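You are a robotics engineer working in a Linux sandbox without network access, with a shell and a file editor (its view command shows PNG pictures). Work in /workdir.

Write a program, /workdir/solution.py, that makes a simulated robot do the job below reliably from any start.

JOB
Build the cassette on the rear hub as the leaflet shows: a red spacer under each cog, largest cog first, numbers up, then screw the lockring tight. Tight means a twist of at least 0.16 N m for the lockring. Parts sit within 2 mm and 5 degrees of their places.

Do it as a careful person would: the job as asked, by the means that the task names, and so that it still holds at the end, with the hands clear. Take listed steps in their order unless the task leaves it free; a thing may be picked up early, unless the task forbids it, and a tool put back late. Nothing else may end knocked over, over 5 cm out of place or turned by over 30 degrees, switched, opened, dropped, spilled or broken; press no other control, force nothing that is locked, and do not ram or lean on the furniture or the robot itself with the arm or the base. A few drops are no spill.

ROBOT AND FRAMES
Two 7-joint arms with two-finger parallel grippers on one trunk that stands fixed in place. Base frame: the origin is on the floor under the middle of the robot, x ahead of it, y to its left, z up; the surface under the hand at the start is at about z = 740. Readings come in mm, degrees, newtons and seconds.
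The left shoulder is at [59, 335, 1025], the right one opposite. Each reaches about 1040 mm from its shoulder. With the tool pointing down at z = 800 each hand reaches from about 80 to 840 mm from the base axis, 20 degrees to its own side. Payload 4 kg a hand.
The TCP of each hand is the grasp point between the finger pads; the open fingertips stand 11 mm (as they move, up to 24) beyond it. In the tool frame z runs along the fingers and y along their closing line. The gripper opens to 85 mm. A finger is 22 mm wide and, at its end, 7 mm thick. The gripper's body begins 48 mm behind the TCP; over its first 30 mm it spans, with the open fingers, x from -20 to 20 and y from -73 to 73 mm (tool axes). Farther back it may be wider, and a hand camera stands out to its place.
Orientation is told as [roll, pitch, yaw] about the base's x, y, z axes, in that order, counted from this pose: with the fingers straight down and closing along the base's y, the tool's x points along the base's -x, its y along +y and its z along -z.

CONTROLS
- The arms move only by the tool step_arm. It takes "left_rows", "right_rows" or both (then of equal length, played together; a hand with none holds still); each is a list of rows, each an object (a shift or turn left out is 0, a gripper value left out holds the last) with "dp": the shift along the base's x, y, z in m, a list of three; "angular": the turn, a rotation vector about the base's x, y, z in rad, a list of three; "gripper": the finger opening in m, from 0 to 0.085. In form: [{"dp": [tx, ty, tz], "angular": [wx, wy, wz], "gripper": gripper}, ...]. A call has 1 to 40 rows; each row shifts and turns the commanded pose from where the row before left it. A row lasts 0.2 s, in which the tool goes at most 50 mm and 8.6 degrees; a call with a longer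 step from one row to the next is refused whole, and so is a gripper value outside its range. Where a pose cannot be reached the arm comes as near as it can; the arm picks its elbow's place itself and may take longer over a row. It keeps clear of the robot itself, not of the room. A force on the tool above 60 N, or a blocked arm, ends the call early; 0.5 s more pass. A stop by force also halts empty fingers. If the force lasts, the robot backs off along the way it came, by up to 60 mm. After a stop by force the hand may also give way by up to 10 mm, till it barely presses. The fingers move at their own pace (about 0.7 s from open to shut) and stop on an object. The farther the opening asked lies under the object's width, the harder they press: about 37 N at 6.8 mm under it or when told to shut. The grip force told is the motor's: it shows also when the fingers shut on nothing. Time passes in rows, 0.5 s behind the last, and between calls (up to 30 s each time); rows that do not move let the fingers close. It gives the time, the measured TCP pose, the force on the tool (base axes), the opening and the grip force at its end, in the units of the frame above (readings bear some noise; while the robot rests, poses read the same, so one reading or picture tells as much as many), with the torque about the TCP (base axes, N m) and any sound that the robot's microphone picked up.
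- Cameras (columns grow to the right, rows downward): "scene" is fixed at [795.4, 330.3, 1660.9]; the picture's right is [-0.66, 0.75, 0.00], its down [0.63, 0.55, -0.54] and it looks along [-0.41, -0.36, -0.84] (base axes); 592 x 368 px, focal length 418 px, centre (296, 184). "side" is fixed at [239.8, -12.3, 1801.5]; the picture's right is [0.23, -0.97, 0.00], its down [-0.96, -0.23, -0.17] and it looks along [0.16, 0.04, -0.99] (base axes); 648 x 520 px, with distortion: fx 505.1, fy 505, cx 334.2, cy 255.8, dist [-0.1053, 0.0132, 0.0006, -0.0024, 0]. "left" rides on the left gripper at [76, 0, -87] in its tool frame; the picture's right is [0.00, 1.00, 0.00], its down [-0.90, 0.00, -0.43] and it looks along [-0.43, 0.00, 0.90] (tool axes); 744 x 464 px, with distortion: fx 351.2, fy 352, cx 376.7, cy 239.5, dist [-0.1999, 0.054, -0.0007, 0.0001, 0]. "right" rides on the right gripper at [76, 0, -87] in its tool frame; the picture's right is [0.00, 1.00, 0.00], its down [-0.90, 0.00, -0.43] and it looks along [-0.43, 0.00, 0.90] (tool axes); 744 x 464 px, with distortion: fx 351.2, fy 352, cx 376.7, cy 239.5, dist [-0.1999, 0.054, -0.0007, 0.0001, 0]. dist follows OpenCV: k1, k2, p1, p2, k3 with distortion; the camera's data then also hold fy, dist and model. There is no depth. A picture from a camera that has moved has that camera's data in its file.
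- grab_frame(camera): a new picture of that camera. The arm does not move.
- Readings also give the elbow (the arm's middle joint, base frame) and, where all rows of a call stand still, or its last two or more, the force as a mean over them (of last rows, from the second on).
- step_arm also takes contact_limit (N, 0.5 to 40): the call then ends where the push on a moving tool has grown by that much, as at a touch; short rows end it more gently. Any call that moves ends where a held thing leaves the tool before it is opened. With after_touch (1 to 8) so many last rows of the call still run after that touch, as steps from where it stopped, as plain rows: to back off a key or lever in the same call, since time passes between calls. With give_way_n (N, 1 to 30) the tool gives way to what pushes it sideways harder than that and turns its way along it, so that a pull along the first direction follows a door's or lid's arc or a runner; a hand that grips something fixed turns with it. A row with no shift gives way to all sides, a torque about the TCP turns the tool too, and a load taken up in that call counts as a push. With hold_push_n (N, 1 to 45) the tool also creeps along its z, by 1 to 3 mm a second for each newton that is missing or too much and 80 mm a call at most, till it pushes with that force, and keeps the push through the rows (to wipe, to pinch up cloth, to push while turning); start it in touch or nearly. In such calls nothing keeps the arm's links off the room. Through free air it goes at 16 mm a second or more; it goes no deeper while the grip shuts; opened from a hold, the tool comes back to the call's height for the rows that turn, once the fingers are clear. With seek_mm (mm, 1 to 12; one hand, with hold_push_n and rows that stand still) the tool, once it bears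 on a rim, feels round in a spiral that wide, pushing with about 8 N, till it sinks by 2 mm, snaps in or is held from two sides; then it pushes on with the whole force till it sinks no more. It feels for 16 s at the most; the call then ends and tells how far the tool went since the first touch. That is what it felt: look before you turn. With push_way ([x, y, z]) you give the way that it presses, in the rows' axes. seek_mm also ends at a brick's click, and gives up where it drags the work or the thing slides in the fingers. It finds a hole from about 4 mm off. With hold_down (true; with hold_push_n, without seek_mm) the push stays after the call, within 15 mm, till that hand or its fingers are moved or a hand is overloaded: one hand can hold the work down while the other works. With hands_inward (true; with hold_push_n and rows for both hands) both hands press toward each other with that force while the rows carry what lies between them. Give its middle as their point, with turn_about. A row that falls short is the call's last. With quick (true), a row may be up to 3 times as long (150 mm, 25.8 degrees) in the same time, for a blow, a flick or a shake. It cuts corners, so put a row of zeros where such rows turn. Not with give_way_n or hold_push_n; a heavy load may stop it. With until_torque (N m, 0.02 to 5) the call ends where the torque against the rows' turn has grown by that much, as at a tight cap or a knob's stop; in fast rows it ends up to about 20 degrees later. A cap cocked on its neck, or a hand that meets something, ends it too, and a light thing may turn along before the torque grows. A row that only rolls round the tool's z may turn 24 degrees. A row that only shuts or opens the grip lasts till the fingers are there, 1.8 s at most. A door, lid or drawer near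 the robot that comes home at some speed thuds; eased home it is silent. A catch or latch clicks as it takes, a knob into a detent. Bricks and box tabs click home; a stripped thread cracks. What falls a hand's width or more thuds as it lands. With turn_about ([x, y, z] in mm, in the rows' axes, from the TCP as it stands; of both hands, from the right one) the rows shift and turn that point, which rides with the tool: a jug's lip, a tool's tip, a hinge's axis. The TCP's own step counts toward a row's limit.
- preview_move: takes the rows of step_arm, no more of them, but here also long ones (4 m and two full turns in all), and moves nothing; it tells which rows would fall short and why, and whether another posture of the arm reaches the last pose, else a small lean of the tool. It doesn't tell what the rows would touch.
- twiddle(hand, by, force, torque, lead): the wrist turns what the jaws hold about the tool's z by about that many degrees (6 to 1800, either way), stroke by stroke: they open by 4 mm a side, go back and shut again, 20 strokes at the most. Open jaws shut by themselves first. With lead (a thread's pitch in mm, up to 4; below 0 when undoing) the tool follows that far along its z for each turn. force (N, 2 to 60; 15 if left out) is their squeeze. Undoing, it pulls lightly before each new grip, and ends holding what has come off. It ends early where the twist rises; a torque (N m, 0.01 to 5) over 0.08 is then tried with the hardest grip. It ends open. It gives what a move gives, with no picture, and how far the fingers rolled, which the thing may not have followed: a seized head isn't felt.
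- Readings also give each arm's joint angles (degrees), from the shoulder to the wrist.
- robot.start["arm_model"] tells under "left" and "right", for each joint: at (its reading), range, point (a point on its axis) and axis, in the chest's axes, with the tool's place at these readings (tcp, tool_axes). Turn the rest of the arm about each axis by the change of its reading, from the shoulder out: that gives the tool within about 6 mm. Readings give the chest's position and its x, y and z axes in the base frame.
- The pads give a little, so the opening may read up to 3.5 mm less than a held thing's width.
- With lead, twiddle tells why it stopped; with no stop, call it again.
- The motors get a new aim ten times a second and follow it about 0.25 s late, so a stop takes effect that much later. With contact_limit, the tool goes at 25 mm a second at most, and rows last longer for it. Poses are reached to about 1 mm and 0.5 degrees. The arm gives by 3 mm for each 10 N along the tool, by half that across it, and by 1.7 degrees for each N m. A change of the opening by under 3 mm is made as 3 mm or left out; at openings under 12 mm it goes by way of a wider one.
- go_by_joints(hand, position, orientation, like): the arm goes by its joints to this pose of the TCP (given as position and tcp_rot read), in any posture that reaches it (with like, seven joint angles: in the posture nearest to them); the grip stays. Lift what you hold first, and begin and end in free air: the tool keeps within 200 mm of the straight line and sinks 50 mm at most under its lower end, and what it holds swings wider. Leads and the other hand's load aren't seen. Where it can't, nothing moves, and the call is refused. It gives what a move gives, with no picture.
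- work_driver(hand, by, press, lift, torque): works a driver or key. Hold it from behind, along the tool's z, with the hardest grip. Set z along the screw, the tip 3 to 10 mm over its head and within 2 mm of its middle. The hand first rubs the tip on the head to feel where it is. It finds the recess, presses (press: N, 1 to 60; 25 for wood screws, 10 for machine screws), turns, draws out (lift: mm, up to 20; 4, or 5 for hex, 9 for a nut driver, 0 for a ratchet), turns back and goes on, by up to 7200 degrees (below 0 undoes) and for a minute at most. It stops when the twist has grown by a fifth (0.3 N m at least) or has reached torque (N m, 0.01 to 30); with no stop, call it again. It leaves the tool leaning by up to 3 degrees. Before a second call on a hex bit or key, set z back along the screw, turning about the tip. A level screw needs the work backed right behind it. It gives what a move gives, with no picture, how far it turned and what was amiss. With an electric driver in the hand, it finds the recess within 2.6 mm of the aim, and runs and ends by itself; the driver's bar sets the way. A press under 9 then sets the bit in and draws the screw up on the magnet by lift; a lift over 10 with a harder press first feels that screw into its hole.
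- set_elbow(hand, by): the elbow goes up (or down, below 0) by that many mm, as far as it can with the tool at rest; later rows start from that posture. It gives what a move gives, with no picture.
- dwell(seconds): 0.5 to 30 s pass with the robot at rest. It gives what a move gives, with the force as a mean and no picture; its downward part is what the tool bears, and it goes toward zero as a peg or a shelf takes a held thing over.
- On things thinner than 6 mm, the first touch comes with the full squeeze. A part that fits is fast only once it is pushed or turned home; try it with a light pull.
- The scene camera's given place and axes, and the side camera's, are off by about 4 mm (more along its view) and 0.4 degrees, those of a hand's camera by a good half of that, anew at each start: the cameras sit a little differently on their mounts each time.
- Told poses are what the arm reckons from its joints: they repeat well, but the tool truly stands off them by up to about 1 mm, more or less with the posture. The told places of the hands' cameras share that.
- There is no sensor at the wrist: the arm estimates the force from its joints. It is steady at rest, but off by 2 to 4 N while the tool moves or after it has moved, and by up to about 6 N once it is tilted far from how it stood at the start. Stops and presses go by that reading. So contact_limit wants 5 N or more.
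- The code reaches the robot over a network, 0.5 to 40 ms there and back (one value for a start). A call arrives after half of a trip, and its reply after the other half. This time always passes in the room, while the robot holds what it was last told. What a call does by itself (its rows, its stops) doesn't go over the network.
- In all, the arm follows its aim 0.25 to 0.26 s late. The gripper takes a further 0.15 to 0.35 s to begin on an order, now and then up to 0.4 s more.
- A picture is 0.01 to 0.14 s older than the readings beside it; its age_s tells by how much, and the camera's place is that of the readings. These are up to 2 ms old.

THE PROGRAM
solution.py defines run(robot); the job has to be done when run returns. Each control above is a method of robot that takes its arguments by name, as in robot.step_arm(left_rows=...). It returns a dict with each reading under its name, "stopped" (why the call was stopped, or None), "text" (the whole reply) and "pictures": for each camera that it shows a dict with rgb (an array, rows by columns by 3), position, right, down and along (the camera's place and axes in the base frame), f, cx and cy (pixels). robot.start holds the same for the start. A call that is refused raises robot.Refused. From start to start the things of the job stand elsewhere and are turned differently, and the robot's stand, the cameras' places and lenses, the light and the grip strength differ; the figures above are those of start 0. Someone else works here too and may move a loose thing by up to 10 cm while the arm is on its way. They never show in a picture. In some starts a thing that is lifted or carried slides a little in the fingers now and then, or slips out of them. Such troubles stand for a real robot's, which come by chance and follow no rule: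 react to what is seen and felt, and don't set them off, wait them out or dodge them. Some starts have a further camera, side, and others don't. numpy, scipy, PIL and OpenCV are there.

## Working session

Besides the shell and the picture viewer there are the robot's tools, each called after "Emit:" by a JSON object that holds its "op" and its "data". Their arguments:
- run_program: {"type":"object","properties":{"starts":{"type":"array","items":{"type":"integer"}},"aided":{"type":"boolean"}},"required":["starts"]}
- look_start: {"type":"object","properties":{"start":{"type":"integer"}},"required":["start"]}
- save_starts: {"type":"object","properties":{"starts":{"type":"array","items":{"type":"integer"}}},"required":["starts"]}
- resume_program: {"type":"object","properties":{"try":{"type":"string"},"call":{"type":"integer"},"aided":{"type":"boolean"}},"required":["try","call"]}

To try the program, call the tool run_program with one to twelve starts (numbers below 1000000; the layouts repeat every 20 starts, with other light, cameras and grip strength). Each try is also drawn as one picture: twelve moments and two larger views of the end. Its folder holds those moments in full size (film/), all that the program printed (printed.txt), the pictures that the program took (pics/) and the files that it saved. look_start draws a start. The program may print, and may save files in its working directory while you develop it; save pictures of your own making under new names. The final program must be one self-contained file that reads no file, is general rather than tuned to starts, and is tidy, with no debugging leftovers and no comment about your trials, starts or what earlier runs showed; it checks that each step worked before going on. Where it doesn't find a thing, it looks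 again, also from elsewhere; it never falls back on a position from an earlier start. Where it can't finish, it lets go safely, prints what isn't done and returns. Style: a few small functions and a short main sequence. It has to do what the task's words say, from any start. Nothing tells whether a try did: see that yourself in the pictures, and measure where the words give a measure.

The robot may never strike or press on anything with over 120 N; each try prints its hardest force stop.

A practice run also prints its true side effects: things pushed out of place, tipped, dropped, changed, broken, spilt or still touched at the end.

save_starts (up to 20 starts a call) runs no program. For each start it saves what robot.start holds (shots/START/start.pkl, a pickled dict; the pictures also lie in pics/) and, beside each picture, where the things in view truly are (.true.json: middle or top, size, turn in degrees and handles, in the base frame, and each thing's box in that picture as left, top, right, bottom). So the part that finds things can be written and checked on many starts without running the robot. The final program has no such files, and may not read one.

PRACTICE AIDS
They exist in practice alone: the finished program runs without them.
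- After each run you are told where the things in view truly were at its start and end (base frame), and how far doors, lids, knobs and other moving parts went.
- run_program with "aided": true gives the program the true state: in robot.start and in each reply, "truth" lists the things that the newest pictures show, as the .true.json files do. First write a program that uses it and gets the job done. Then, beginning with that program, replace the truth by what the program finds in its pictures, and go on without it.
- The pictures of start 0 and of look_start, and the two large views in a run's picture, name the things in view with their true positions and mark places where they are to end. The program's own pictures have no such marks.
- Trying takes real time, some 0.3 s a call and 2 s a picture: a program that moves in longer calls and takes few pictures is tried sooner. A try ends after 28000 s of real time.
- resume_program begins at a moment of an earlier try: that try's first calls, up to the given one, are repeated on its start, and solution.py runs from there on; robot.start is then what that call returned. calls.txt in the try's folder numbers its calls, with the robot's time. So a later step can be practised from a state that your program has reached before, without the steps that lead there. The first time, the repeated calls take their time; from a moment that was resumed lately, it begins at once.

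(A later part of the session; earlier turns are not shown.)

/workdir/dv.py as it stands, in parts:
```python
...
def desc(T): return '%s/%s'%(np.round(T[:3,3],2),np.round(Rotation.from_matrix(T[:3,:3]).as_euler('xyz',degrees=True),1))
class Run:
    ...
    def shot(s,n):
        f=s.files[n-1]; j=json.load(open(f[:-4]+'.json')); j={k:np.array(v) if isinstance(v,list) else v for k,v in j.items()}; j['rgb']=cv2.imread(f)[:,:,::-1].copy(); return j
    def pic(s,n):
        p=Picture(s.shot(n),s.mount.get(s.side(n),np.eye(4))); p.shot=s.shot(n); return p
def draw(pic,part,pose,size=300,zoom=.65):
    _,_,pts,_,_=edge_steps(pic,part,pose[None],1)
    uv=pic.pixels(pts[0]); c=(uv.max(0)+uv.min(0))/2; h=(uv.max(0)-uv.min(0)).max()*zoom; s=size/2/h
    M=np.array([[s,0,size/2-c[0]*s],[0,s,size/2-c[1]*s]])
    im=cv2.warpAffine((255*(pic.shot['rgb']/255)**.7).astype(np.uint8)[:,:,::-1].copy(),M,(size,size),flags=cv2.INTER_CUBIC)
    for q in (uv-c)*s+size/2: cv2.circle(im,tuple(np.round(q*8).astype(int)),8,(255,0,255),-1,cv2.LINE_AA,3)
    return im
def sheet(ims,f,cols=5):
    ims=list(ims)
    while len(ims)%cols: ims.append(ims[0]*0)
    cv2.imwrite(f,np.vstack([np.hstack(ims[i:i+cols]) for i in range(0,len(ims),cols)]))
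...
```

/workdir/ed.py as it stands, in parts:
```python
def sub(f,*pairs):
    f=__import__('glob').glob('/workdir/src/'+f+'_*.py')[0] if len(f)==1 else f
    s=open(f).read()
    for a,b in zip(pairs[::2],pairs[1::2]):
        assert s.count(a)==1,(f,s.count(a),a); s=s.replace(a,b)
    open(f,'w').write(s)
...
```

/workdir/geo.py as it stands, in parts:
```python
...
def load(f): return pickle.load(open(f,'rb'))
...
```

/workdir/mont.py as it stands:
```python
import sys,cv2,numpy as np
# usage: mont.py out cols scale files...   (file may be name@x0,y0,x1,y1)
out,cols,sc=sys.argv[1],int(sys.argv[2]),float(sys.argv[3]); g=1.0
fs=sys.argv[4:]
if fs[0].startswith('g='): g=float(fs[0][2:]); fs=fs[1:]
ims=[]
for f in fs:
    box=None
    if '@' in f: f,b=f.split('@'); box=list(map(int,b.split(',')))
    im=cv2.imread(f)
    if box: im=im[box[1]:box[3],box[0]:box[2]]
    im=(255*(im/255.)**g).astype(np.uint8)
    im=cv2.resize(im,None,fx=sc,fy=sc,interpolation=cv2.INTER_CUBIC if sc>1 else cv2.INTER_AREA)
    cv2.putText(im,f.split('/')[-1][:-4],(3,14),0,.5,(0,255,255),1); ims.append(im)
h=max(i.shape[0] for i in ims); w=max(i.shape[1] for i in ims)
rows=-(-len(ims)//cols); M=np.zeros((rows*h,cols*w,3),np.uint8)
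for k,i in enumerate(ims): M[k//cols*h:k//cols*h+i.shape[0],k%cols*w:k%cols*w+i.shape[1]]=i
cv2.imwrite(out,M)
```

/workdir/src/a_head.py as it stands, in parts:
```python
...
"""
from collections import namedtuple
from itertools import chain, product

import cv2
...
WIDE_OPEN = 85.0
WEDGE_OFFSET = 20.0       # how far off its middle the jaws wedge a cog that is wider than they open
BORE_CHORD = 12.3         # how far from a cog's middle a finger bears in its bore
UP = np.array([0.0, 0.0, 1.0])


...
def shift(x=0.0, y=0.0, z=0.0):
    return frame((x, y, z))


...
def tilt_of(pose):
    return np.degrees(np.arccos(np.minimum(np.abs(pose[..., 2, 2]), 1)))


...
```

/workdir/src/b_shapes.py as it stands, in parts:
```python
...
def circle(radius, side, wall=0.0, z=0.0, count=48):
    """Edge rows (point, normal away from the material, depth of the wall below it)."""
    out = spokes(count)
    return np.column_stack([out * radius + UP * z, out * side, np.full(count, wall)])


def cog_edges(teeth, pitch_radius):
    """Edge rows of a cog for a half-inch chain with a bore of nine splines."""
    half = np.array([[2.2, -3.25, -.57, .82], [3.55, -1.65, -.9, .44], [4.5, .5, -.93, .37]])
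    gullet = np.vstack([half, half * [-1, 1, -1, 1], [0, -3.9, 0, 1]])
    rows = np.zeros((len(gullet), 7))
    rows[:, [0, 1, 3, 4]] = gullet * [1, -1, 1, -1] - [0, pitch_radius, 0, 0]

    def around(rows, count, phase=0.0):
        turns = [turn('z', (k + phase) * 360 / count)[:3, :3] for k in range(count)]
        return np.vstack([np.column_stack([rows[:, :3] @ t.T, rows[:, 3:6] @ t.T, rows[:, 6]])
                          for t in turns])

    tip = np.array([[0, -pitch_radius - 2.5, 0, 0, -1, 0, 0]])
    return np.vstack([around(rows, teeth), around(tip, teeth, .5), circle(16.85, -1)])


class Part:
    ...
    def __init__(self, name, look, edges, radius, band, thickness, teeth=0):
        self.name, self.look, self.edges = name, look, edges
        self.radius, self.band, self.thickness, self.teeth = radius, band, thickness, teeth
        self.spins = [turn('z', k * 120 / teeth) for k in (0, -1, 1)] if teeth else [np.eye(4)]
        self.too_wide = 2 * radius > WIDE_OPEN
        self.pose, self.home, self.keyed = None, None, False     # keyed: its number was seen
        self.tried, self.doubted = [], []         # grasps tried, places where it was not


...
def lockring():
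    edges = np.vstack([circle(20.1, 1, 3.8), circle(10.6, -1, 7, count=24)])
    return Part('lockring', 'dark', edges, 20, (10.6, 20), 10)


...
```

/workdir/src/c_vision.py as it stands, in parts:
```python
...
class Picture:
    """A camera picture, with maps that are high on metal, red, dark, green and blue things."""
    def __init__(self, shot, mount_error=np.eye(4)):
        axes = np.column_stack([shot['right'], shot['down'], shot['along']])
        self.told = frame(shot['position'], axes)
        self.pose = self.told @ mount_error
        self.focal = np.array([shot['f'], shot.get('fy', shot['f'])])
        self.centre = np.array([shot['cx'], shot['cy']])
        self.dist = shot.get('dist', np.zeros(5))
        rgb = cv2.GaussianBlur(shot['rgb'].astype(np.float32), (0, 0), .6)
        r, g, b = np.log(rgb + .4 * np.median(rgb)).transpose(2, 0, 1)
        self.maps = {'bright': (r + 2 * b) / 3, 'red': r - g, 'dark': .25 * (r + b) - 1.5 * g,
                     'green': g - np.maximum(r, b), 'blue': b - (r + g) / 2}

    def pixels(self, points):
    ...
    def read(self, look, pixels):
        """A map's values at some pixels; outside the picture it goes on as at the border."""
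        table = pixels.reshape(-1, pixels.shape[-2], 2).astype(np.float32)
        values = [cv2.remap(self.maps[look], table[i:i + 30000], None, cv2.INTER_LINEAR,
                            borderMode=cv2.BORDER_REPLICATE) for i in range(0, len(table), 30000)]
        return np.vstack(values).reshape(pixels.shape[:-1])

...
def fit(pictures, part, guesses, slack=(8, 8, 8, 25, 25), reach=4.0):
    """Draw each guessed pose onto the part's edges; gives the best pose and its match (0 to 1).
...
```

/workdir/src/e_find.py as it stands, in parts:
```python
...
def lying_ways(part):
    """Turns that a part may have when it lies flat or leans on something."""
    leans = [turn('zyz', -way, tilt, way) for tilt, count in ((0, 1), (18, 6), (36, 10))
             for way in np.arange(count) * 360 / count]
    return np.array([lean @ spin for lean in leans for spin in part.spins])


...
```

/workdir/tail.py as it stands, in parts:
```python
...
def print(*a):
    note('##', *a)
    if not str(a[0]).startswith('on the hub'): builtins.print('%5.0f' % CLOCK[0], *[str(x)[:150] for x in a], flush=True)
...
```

View /workdir/v/a.png

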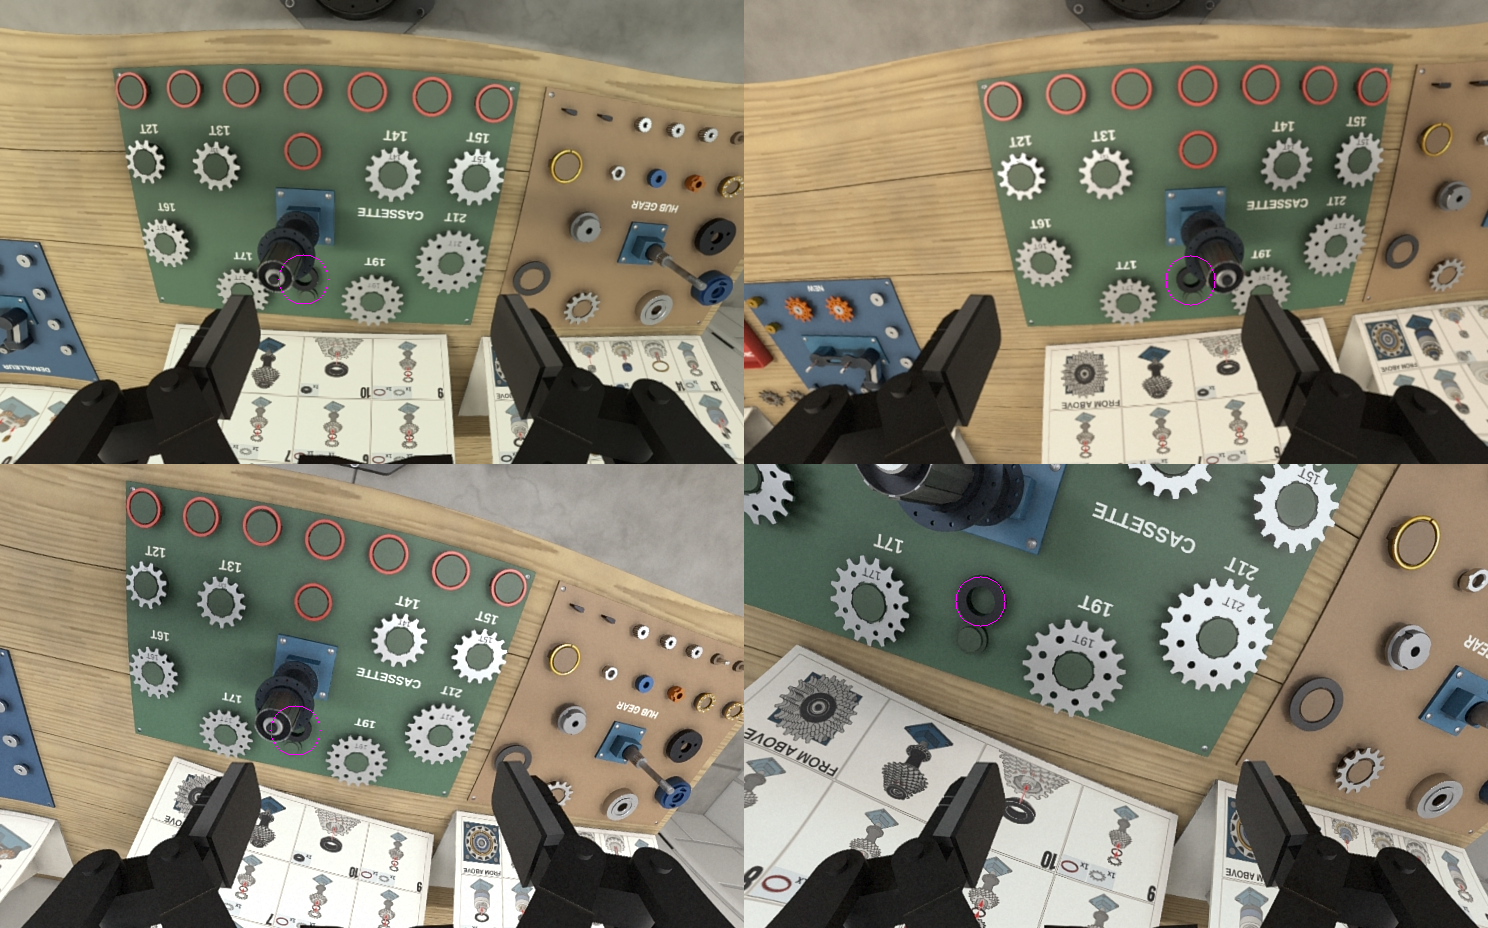

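```bash
cd /workdir; grep -A8 "examine lockring" runs/029_start40/log.txt | cut -c1-110; cat > t11.py <<'E'
exec(open('dv.py').read())
L=lockring()
sets=[('039_start101',(15,110,111,115,116,117,125,126,127),(658,50,754.5)),('039_start114',(13,14),(561,0,754.5)),('029_start40',(13,79,80),(642,.5,757.5))]
def maps(p):
    rgb=cv2.GaussianBlur(p.shot['rgb'].astype(np.float32),(0,0),.6); r,g,b=np.log(rgb+.4*np.median(rgb)).transpose(2,0,1)
    return {'old':.25*(r+b)-1.5*g,'m':(r+b)-2*g-.5*g,'m2':1.5*((r+b)-2*g)-.5*g,'bg':2*(b-g)-.5*g,'mix':1*r+1.5*b-3*g,'mix2':.7*r+1.3*b-2.6*g}
for r,ns,c in sets:
    R=Run(r)
    for n in ns:
        p=R.pic(n); o=[]
        for k,m in maps(p).items():
            p.maps['dark']=m; T,mm=fit([p],L,shift(*c)@lying_ways(L),(8,8,.01,25,25),5); o.append('%s %5.1f %4.1f t%2.0f %.2f'%(k,T[0,3]-c[0],T[1,3]-c[1],tilt_of(T),mm))
        print(n,' | '.join(o))
E
python t11.py
```

```text
  654 p80 examine lockring [641.7, 0.8, 757.2]/[0.9, -1.7, -1.6] 0.97 [0.9665095806121826, 0.9641062617301941]
  654 p80 plan lockring left [641.3, 0.5, 771.5]/[-0.4, -1.9, 38.4] cost 3.6 room 10.13
  661 p80 picked [640.9, 0.0, 771.6]/[-0.1, -2.1, 38.4] 39.9 [0.6, -0.2, 0.1]
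  667 p81 load [-0.3, 0.4, -0.0]/[1.1, -1.3, -0.1] 0.85
  667 p81 cap [524.7, 0.7, 890.1]/[-0.0, 0.0, 0.0] 0.86
  674 p81 aim [0.2, 0.4, 4.9]/[0.1, 0.1, 0.2]
  674 p81 depth 0.74 [0.7, -1.4, -1.3]
  679 p82 cap [525.0, 0.7, 890.1]/[-0.0, 0.0, 0.0] 0.84
  679 p82 seated [0.1, -0.0, -1.8]/[0.3, -1.5, 0.0] 0.75
15 old  -1.3  2.6 t 2 0.91 | m  -1.4  2.5 t 3 0.92 | m2  -1.3  2.4 t 3 0.94 | bg  -1.3  2.6 t 3 0.95 | mix  -1.4  2.5 t 3 0.94 | mix2  -1.4  2.6 t 3 0.94
110 old   0.1  3.9 t11 0.85 | m  -0.4  3.7 t 7 0.90 | m2  -0.4  3.5 t 7 0.95 | bg  -0.4  3.7 t 8 0.94 | mix  -0.4  3.6 t 7 0.94 | mix2  -0.3  3.7 t 7 0.92
111 old  -0.7  3.7 t 9 0.68 | m  -0.8  3.6 t 7 0.74 | m2  -0.8  3.5 t 4 0.70 | bg  -0.7  3.6 t 7 0.78 | mix  -0.9  3.6 t 7 0.74 | mix2  -0.8  3.6 t 7 0.78
115 old   1.7 -2.0 t 3 0.89 | m   1.7 -2.1 t 2 0.92 | m2   1.8 -2.1 t 3 0.95 | bg   1.7 -2.1 t 3 0.94 | mix   1.7 -2.1 t 3 0.95 | mix2   1.7 -2.0 t 3 0.93
116 old   1.7 -1.7 t14 0.60 | m   0.8 -1.5 t 8 0.85 | m2   0.7 -1.6 t11 0.95 | bg   0.8 -1.7 t11 0.90 | mix   0.8 -1.7 t11 0.93 | mix2   0.9 -1.5 t 8 0.86
117 old   1.2 -1.5 t 4 0.44 | m   0.4 -0.8 t 3 0.65 | m2   0.4 -0.8 t 2 0.72 | bg   0.4 -0.7 t 2 0.68 | mix   0.4 -0.8 t 2 0.69 | mix2   0.6 -1.0 t 3 0.68
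125 old   1.2 -1.3 t 0 0.86 | m   1.1 -1.3 t 0 0.91 | m2   1.1 -1.4 t 1 0.96 | bg   1.1 -1.4 t 0 0.92 | mix   1.1 -1.4 t 1 0.94 | mix2   1.1 -1.3 t 0 0.92
126 old   1.5 -1.3 t 1 0.84 | m   1.4 -1.2 t 1 0.91 | m2   1.4 -1.2 t 1 0.95 | bg   1.4 -1.3 t 1 0.93 | mix   1.4 -1.2 t 1 0.94 | mix2   1.4 -1.2 t 1 0.91
127 old   1.9 -0.7 t 2 0.60 | m   1.7 -0.8 t 2 0.64 | m2   1.8 -0.8 t 1 0.70 | bg   1.7 -0.9 t 2 0.65 | mix   1.7 -0.8 t 1 0.68 | mix2   1.8 -0.8 t 1 0.65
13 old  -1.0 -3.2 t 4 0.60 | m  -0.8 -3.1 t 4 0.58 | m2  -0.5 -3.2 t 2 0.59 | bg  -0.7 -3.2 t 3 0.58 | mix  -0.6 -3.1 t 3 0.59 | mix2  -0.5 -3.1 t 3 0.59
14 old   1.5 -5.0 t 9 0.88 | m   1.6 -4.9 t10 0.88 | m2   1.8 -5.0 t10 0.90 | bg   1.8 -5.2 t11 0.90 | mix   1.8 -5.1 t12 0.89 | mix2   1.6 -5.1 t10 0.90
13 old  -0.4  0.5 t 3 1.00 | m  -0.4  0.5 t 2 1.00 | m2  -0.2  0.5 t 2 1.00 | bg  -0.5  0.6 t 3 1.00 | mix  -0.3  0.6 t 2 1.00 | mix2  -0.4  0.6 t 2 1.00
79 old  -0.4  0.1 t 3 0.97 | m  -0.1  0.3 t 0 0.93 | m2   0.0  0.3 t 1 0.93 | bg  -0.1  0.2 t 0 0.94 | mix  -0.0  0.3 t 0 0.93 | mix2  -0.1  0.2 t 1 0.95
80 old  -0.3  0.2 t 2 0.95 | m  -0.3  0.2 t 2 0.93 | m2  -0.2  0.2 t 2 0.92 | bg  -0.3  0.1 t 2 0.93 | mix  -0.3  0.2 t 2 0.93 | mix2  -0.4  0.2 t 2 0.96
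```

```bash
cd /workdir; cat > t12.py <<'E'
exec(open('t11.py').read().split('for r,ns')[0])
ims=[]
R=Run('039_start101')
for n in (111,117,127,110):
    p=R.pic(n); p.maps['dark']=maps(p)['mix']; T,mm=fit([p],L,shift(658,50,754.5),(8,8,.01,.01,.01),5); print(n,desc(T),mm)
    ims.append(draw(p,L,T,330,.8)); q=R.pic(n); m=p.maps['dark']; m=np.clip((m-np.median(m))*250+80,0,255).astype(np.uint8); q.shot['rgb']=np.dstack([m]*3); ims.append(draw(q,L,T,330,.8))
sheet(ims[::2]+ims[1::2],'v/a.png',4)
E
python t12.py
```

```text
111 [657.35  53.42 754.5 ]/[-0. -0. -0.] 0.668933
117 [658.51  49.23 754.5 ]/[-0. -0.  0.] 0.66407555
127 [659.56  49.12 754.5 ]/[-0.  0.  0.] 0.5980196
110 [657.48  53.17 754.5 ]/[-0.  0.  0.] 0.90966195
```

View /workdir/v/a.png

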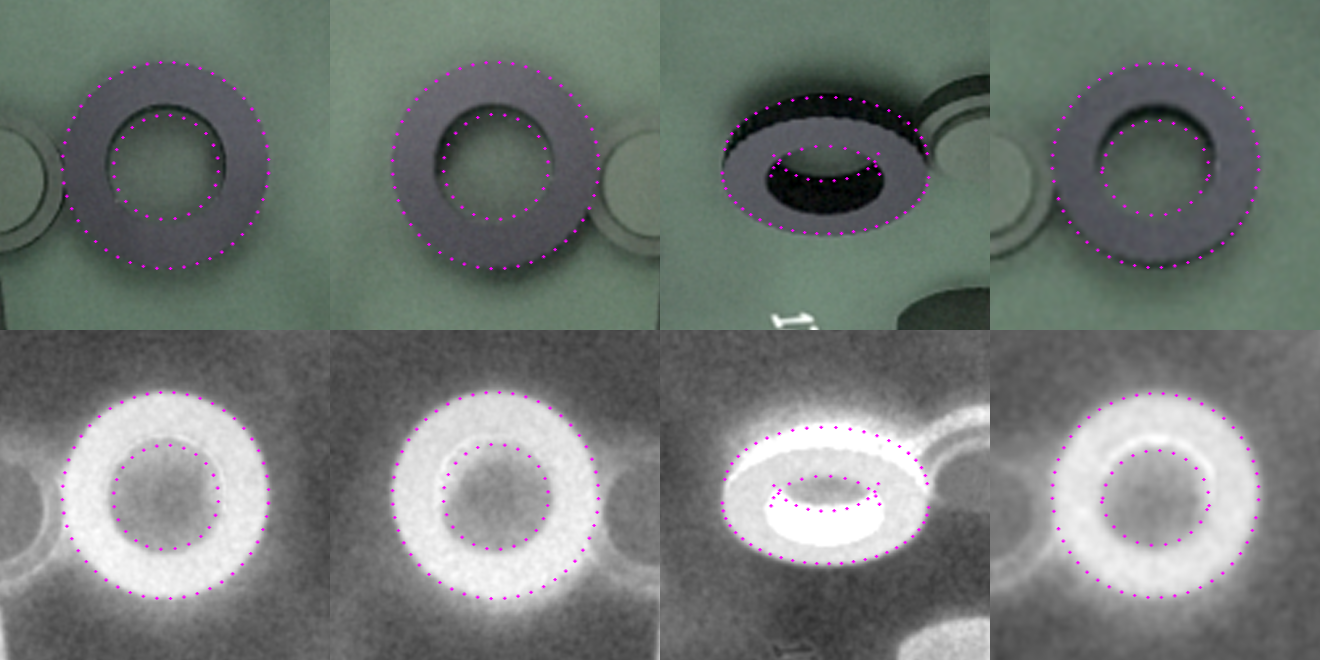

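```bash
cd /workdir; cat > t12.py <<'E'
exec(open('t11.py').read().split('for r,ns')[0])
R=Run('039_start101'); R2=Run('029_start40')
def P(R,n):
    p=R.pic(n); p.maps['dark']=maps(p)['mix']; return p
sets=[([P(R,n) for n in (15,110,111)],(658,53,754)),([P(R,n) for n in (125,126,127)],(659,49,754)),([P(R,n) for n in (115,116,117)],(659,49,754)),([P(R2,n) for n in (13,79,80)],(642,0,757))]
for ro,ri,w in ((20.1,10.6,7),(20.1,11.2,7),(20.3,11.2,7),(20.3,11.2,10),(20.3,11.2,4),(20.3,11.6,7)):
    L.edges=np.vstack([circle(ro,1,3.8),circle(ri,-1,w,count=24)])
    print(ro,ri,w,[ '%.1f %.0f %.2f'%((T:=fit(ps,L,shift(*c)))[0][2,3],tilt_of(T[0]),T[1]) for ps,c in sets])
E
python t12.py
```

```text
20.1 10.6 7 ['755.5 3 0.80', '753.8 1 0.84', '757.9 0 0.84', '757.0 2 0.95']
20.1 11.2 7 ['755.2 1 0.90', '753.7 1 0.79', '757.5 3 0.89', '756.8 0 0.96']
20.3 11.2 7 ['755.1 0 0.89', '753.6 1 0.79', '757.3 3 0.87', '756.7 1 0.95']
20.3 11.2 10 ['755.7 2 0.86', '754.0 2 0.84', '757.9 2 0.84', '757.2 1 0.92']
20.3 11.2 4 ['754.8 3 0.89', '753.8 1 0.75', '756.9 6 0.87', '756.0 2 0.89']
20.3 11.6 7 ['754.9 3 0.90', '753.5 2 0.75', '757.1 6 0.86', '756.6 2 0.94']
```

```bash
cd /workdir; python mont.py v/a.png 2 1.15 start0/pics/000_scene.png start0/pics/000_side.png shots/11/pics/000_scene.png shots/11/pics/000_left.png
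```

```text
(no output)
```

View /workdir/v/a.png

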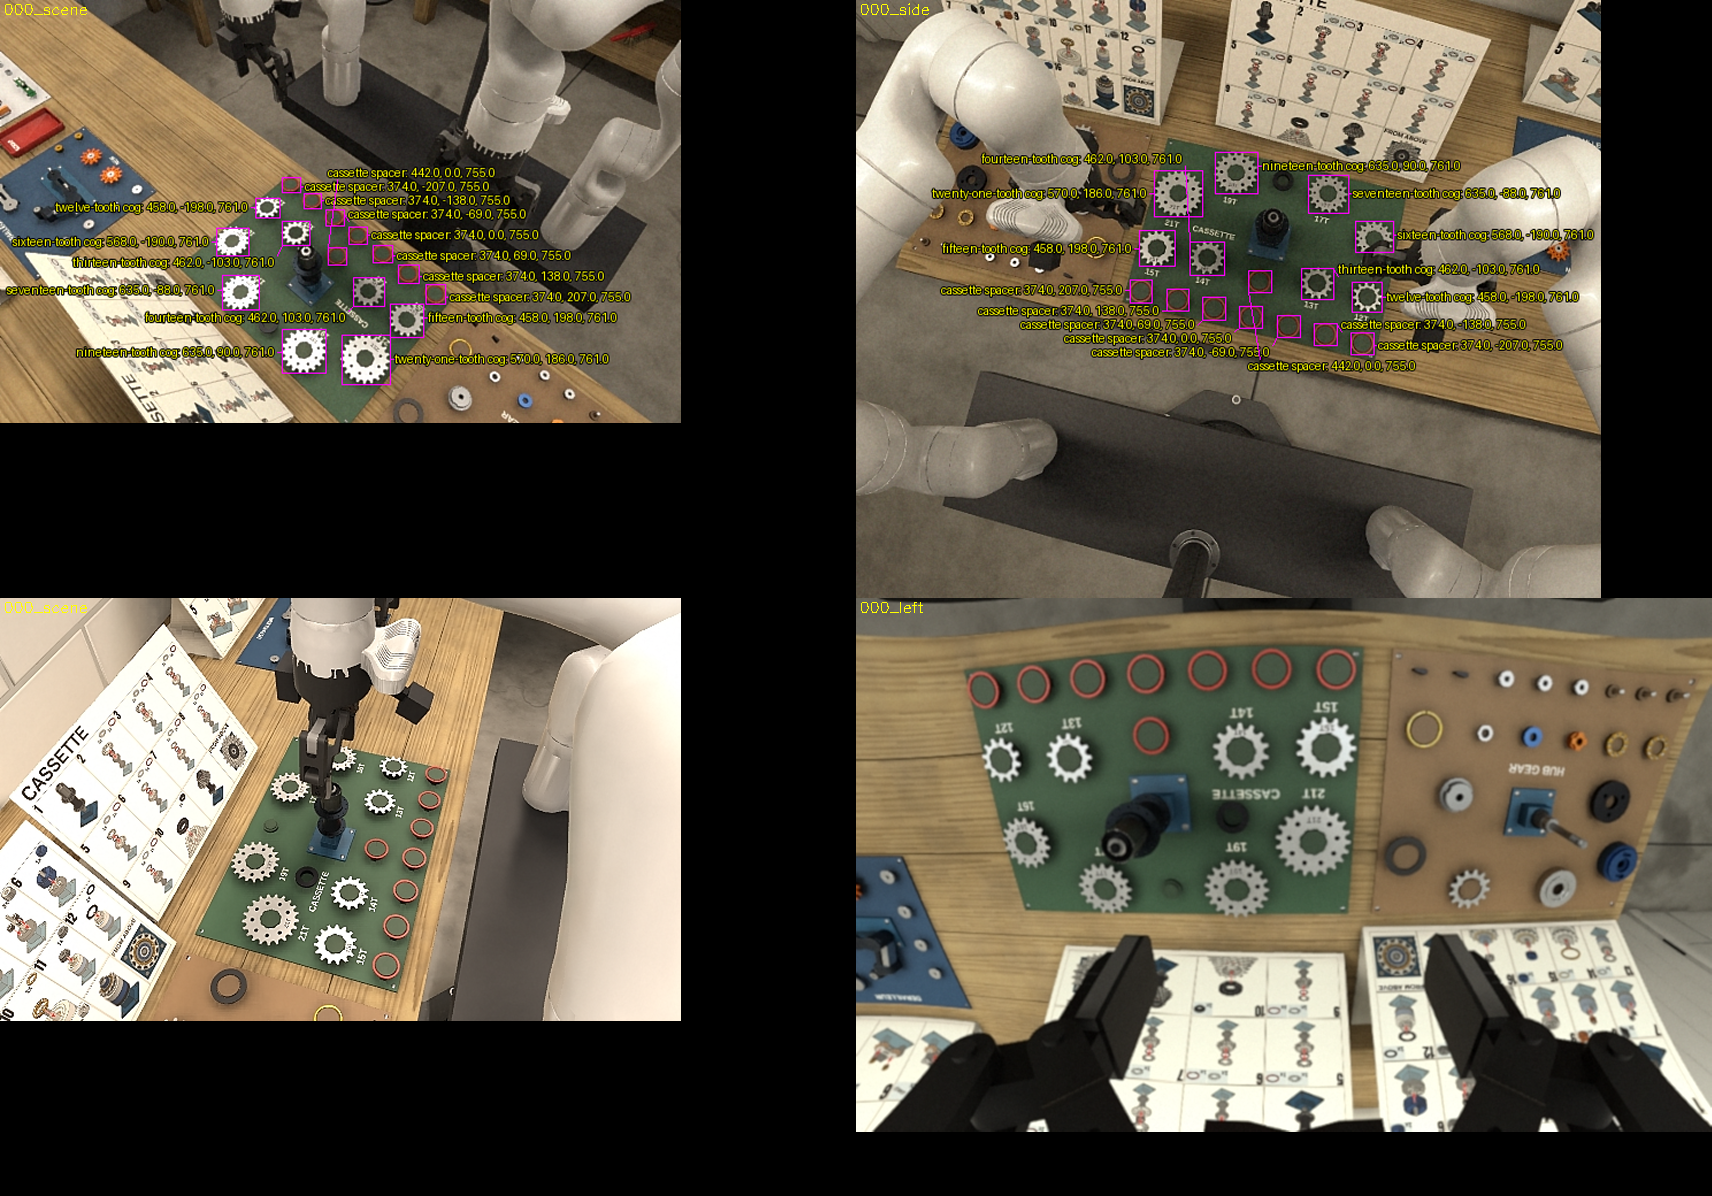

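```bash
cd /workdir; python - <<'E'
exec(open('dv.py').read())
def pic(s,c): return Picture(pickle.load(open(f'shots/{s}/start.pkl','rb'))['pictures'][c])
def tri(obs,z=None,x0=(600,0,800)):
    def f(v): return np.concatenate([p.pixels(v+np.r_[o,0])-np.array(q) for p,q,o in obs]+([[ (v[2]-z)*10]] if z else []))
    r=least_squares(f,np.array(x0,float)); return r.x-[525,0,894],np.abs(r.fun).max()
o=(-100,-100)
print('top right',tri([(pic(11,'scene'),(144.3,24.3),o),(pic(0,'side'),(551,33),(0,0)),(pic(0,'scene'),(22.6,221),(0,0))]))
print('bottom',tri([(pic(11,'scene'),(139,280),o)],740),tri([(pic(11,'scene'),(223.5,134),o)],740))
print('left leaflet bottom',tri([(pic(11,'left'),((1362-856)/1.15,(928-598)/1.15),o)],740),tri([(pic(11,'left'),((1640-856)/1.15,(921-598)/1.15),o)],740))
b=tri([(pic(11,'left'),((1533-856)/1.15,(812-598)/1.15),o)],750); print('axle base',b)
for z in (850,870,890,910): print(z,tri([(pic(11,'left'),((1582-856)/1.15,(843-598)/1.15),o)],z))
for q in ((965,671),(1362,647),(1347,912),(1025,909)): print('mat',tri([(pic(11,'left'),((q[0]-856)/1.15,(q[1]-598)/1.15),o)],744))
print('table edge',tri([(pic(11,'left'),((1250-856)/1.15,(610-598)/1.15),o)],740))
E
```

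```text
top right (array([ 353.77, -259.46,   91.85]), np.float64(24.58076114994293))
bottom (array([ 229.43,  235.93, -154.  ]), np.float64(5.115907697472721e-13)) (array([ 221.32, -169.69, -154.  ]), np.float64(4.831690603168681e-13))
left leaflet bottom (array([ 181.82,  260.25, -154.  ]), np.float64(2.0122570276726037e-11)) (array([ 182.94,  736.57, -154.  ]), np.float64(0.0))
axle base (array([   4.21,  471.31, -144.  ]), np.float64(1.1368683772161603e-13))
850 (array([  7.74, 474.64, -44.  ]), np.float64(2.295223566761706e-09))
870 (array([  0.26, 457.26, -24.  ]), np.float64(6.205027602845803e-10))
890 (array([ -7.22, 439.87,  -4.  ]), np.float64(2.842170943040401e-14))
910 (array([-14.71, 422.48,  16.  ]), np.float64(3.410605131648481e-13))
mat (array([-173.86, -235.48, -150.  ]), np.float64(2.6716406864579767e-12))
mat (array([-175.92,  235.38, -150.  ]), np.float64(7.815970093361102e-14))
mat (array([ 153.07,  236.35, -150.  ]), np.float64(7.958078640513122e-13))
mat (array([ 154.84, -236.52, -150.  ]), np.float64(1.2576037988765165e-09))
table edge (array([-213.97,  114.49, -154.  ]), np.float64(9.414691248821327e-13))
```

```bash
cd /workdir; cp -r src src_039; cat ed.py; python - <<'E'
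exec(open('ed.py').read())
sub('src/a_head.py','''WEDGE_OFFSET = 20.0       # how far off its middle the jaws wedge a cog that is wider than they open
BORE_CHORD = 12.3         # how far from a cog's middle a finger bears in its bore
''','''WEDGE_OFFSET = 20.0       # how far off its middle the jaws wedge a cog that is wider than they open
PEG_HEIGHT = 18.0         # of a cog's upper face over the mat while it sits on its peg
BORE_RADIUS = 16.85
''')
sub('src/a_head.py','from collections import namedtuple\n','from collections import namedtuple\nfrom contextlib import suppress\n')
sub('src/b_shapes.py','circle(16.85, -1)','circle(BORE_RADIUS, -1)')
sub('src/b_shapes.py',"self.pose, self.home, self.keyed = None, None, False     # keyed: its number was seen","self.pose, self.keyed = None, False       # keyed: its number was seen")
sub('src/b_shapes.py','circle(20.1, 1, 3.8), circle(10.6, -1, 7, count=24)','circle(20.2, 1, 3.8), circle(11.1, -1, 8, count=24)')
sub('src/c_vision.py',"'dark': .25 * (r + b) - 1.5 * g,","'dark': r + 1.5 * b - 3 * g,")
E
```

```text
def sub(f,*pairs):
    f=__import__('glob').glob('/workdir/src/'+f+'_*.py')[0] if len(f)==1 else f
    s=open(f).read()
    for a,b in zip(pairs[::2],pairs[1::2]):
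        assert s.count(a)==1,(f,s.count(a),a); s=s.replace(a,b)
    open(f,'w').write(s)
def between(f,a,b,new):
    f=__import__('glob').glob('/workdir/src/'+f+'_*.py')[0]
    s=open(f).read(); i=s.index(a); j=s.index(b,i) if b else len(s)
    open(f,'w').write(s[:i]+new+s[j:])
```

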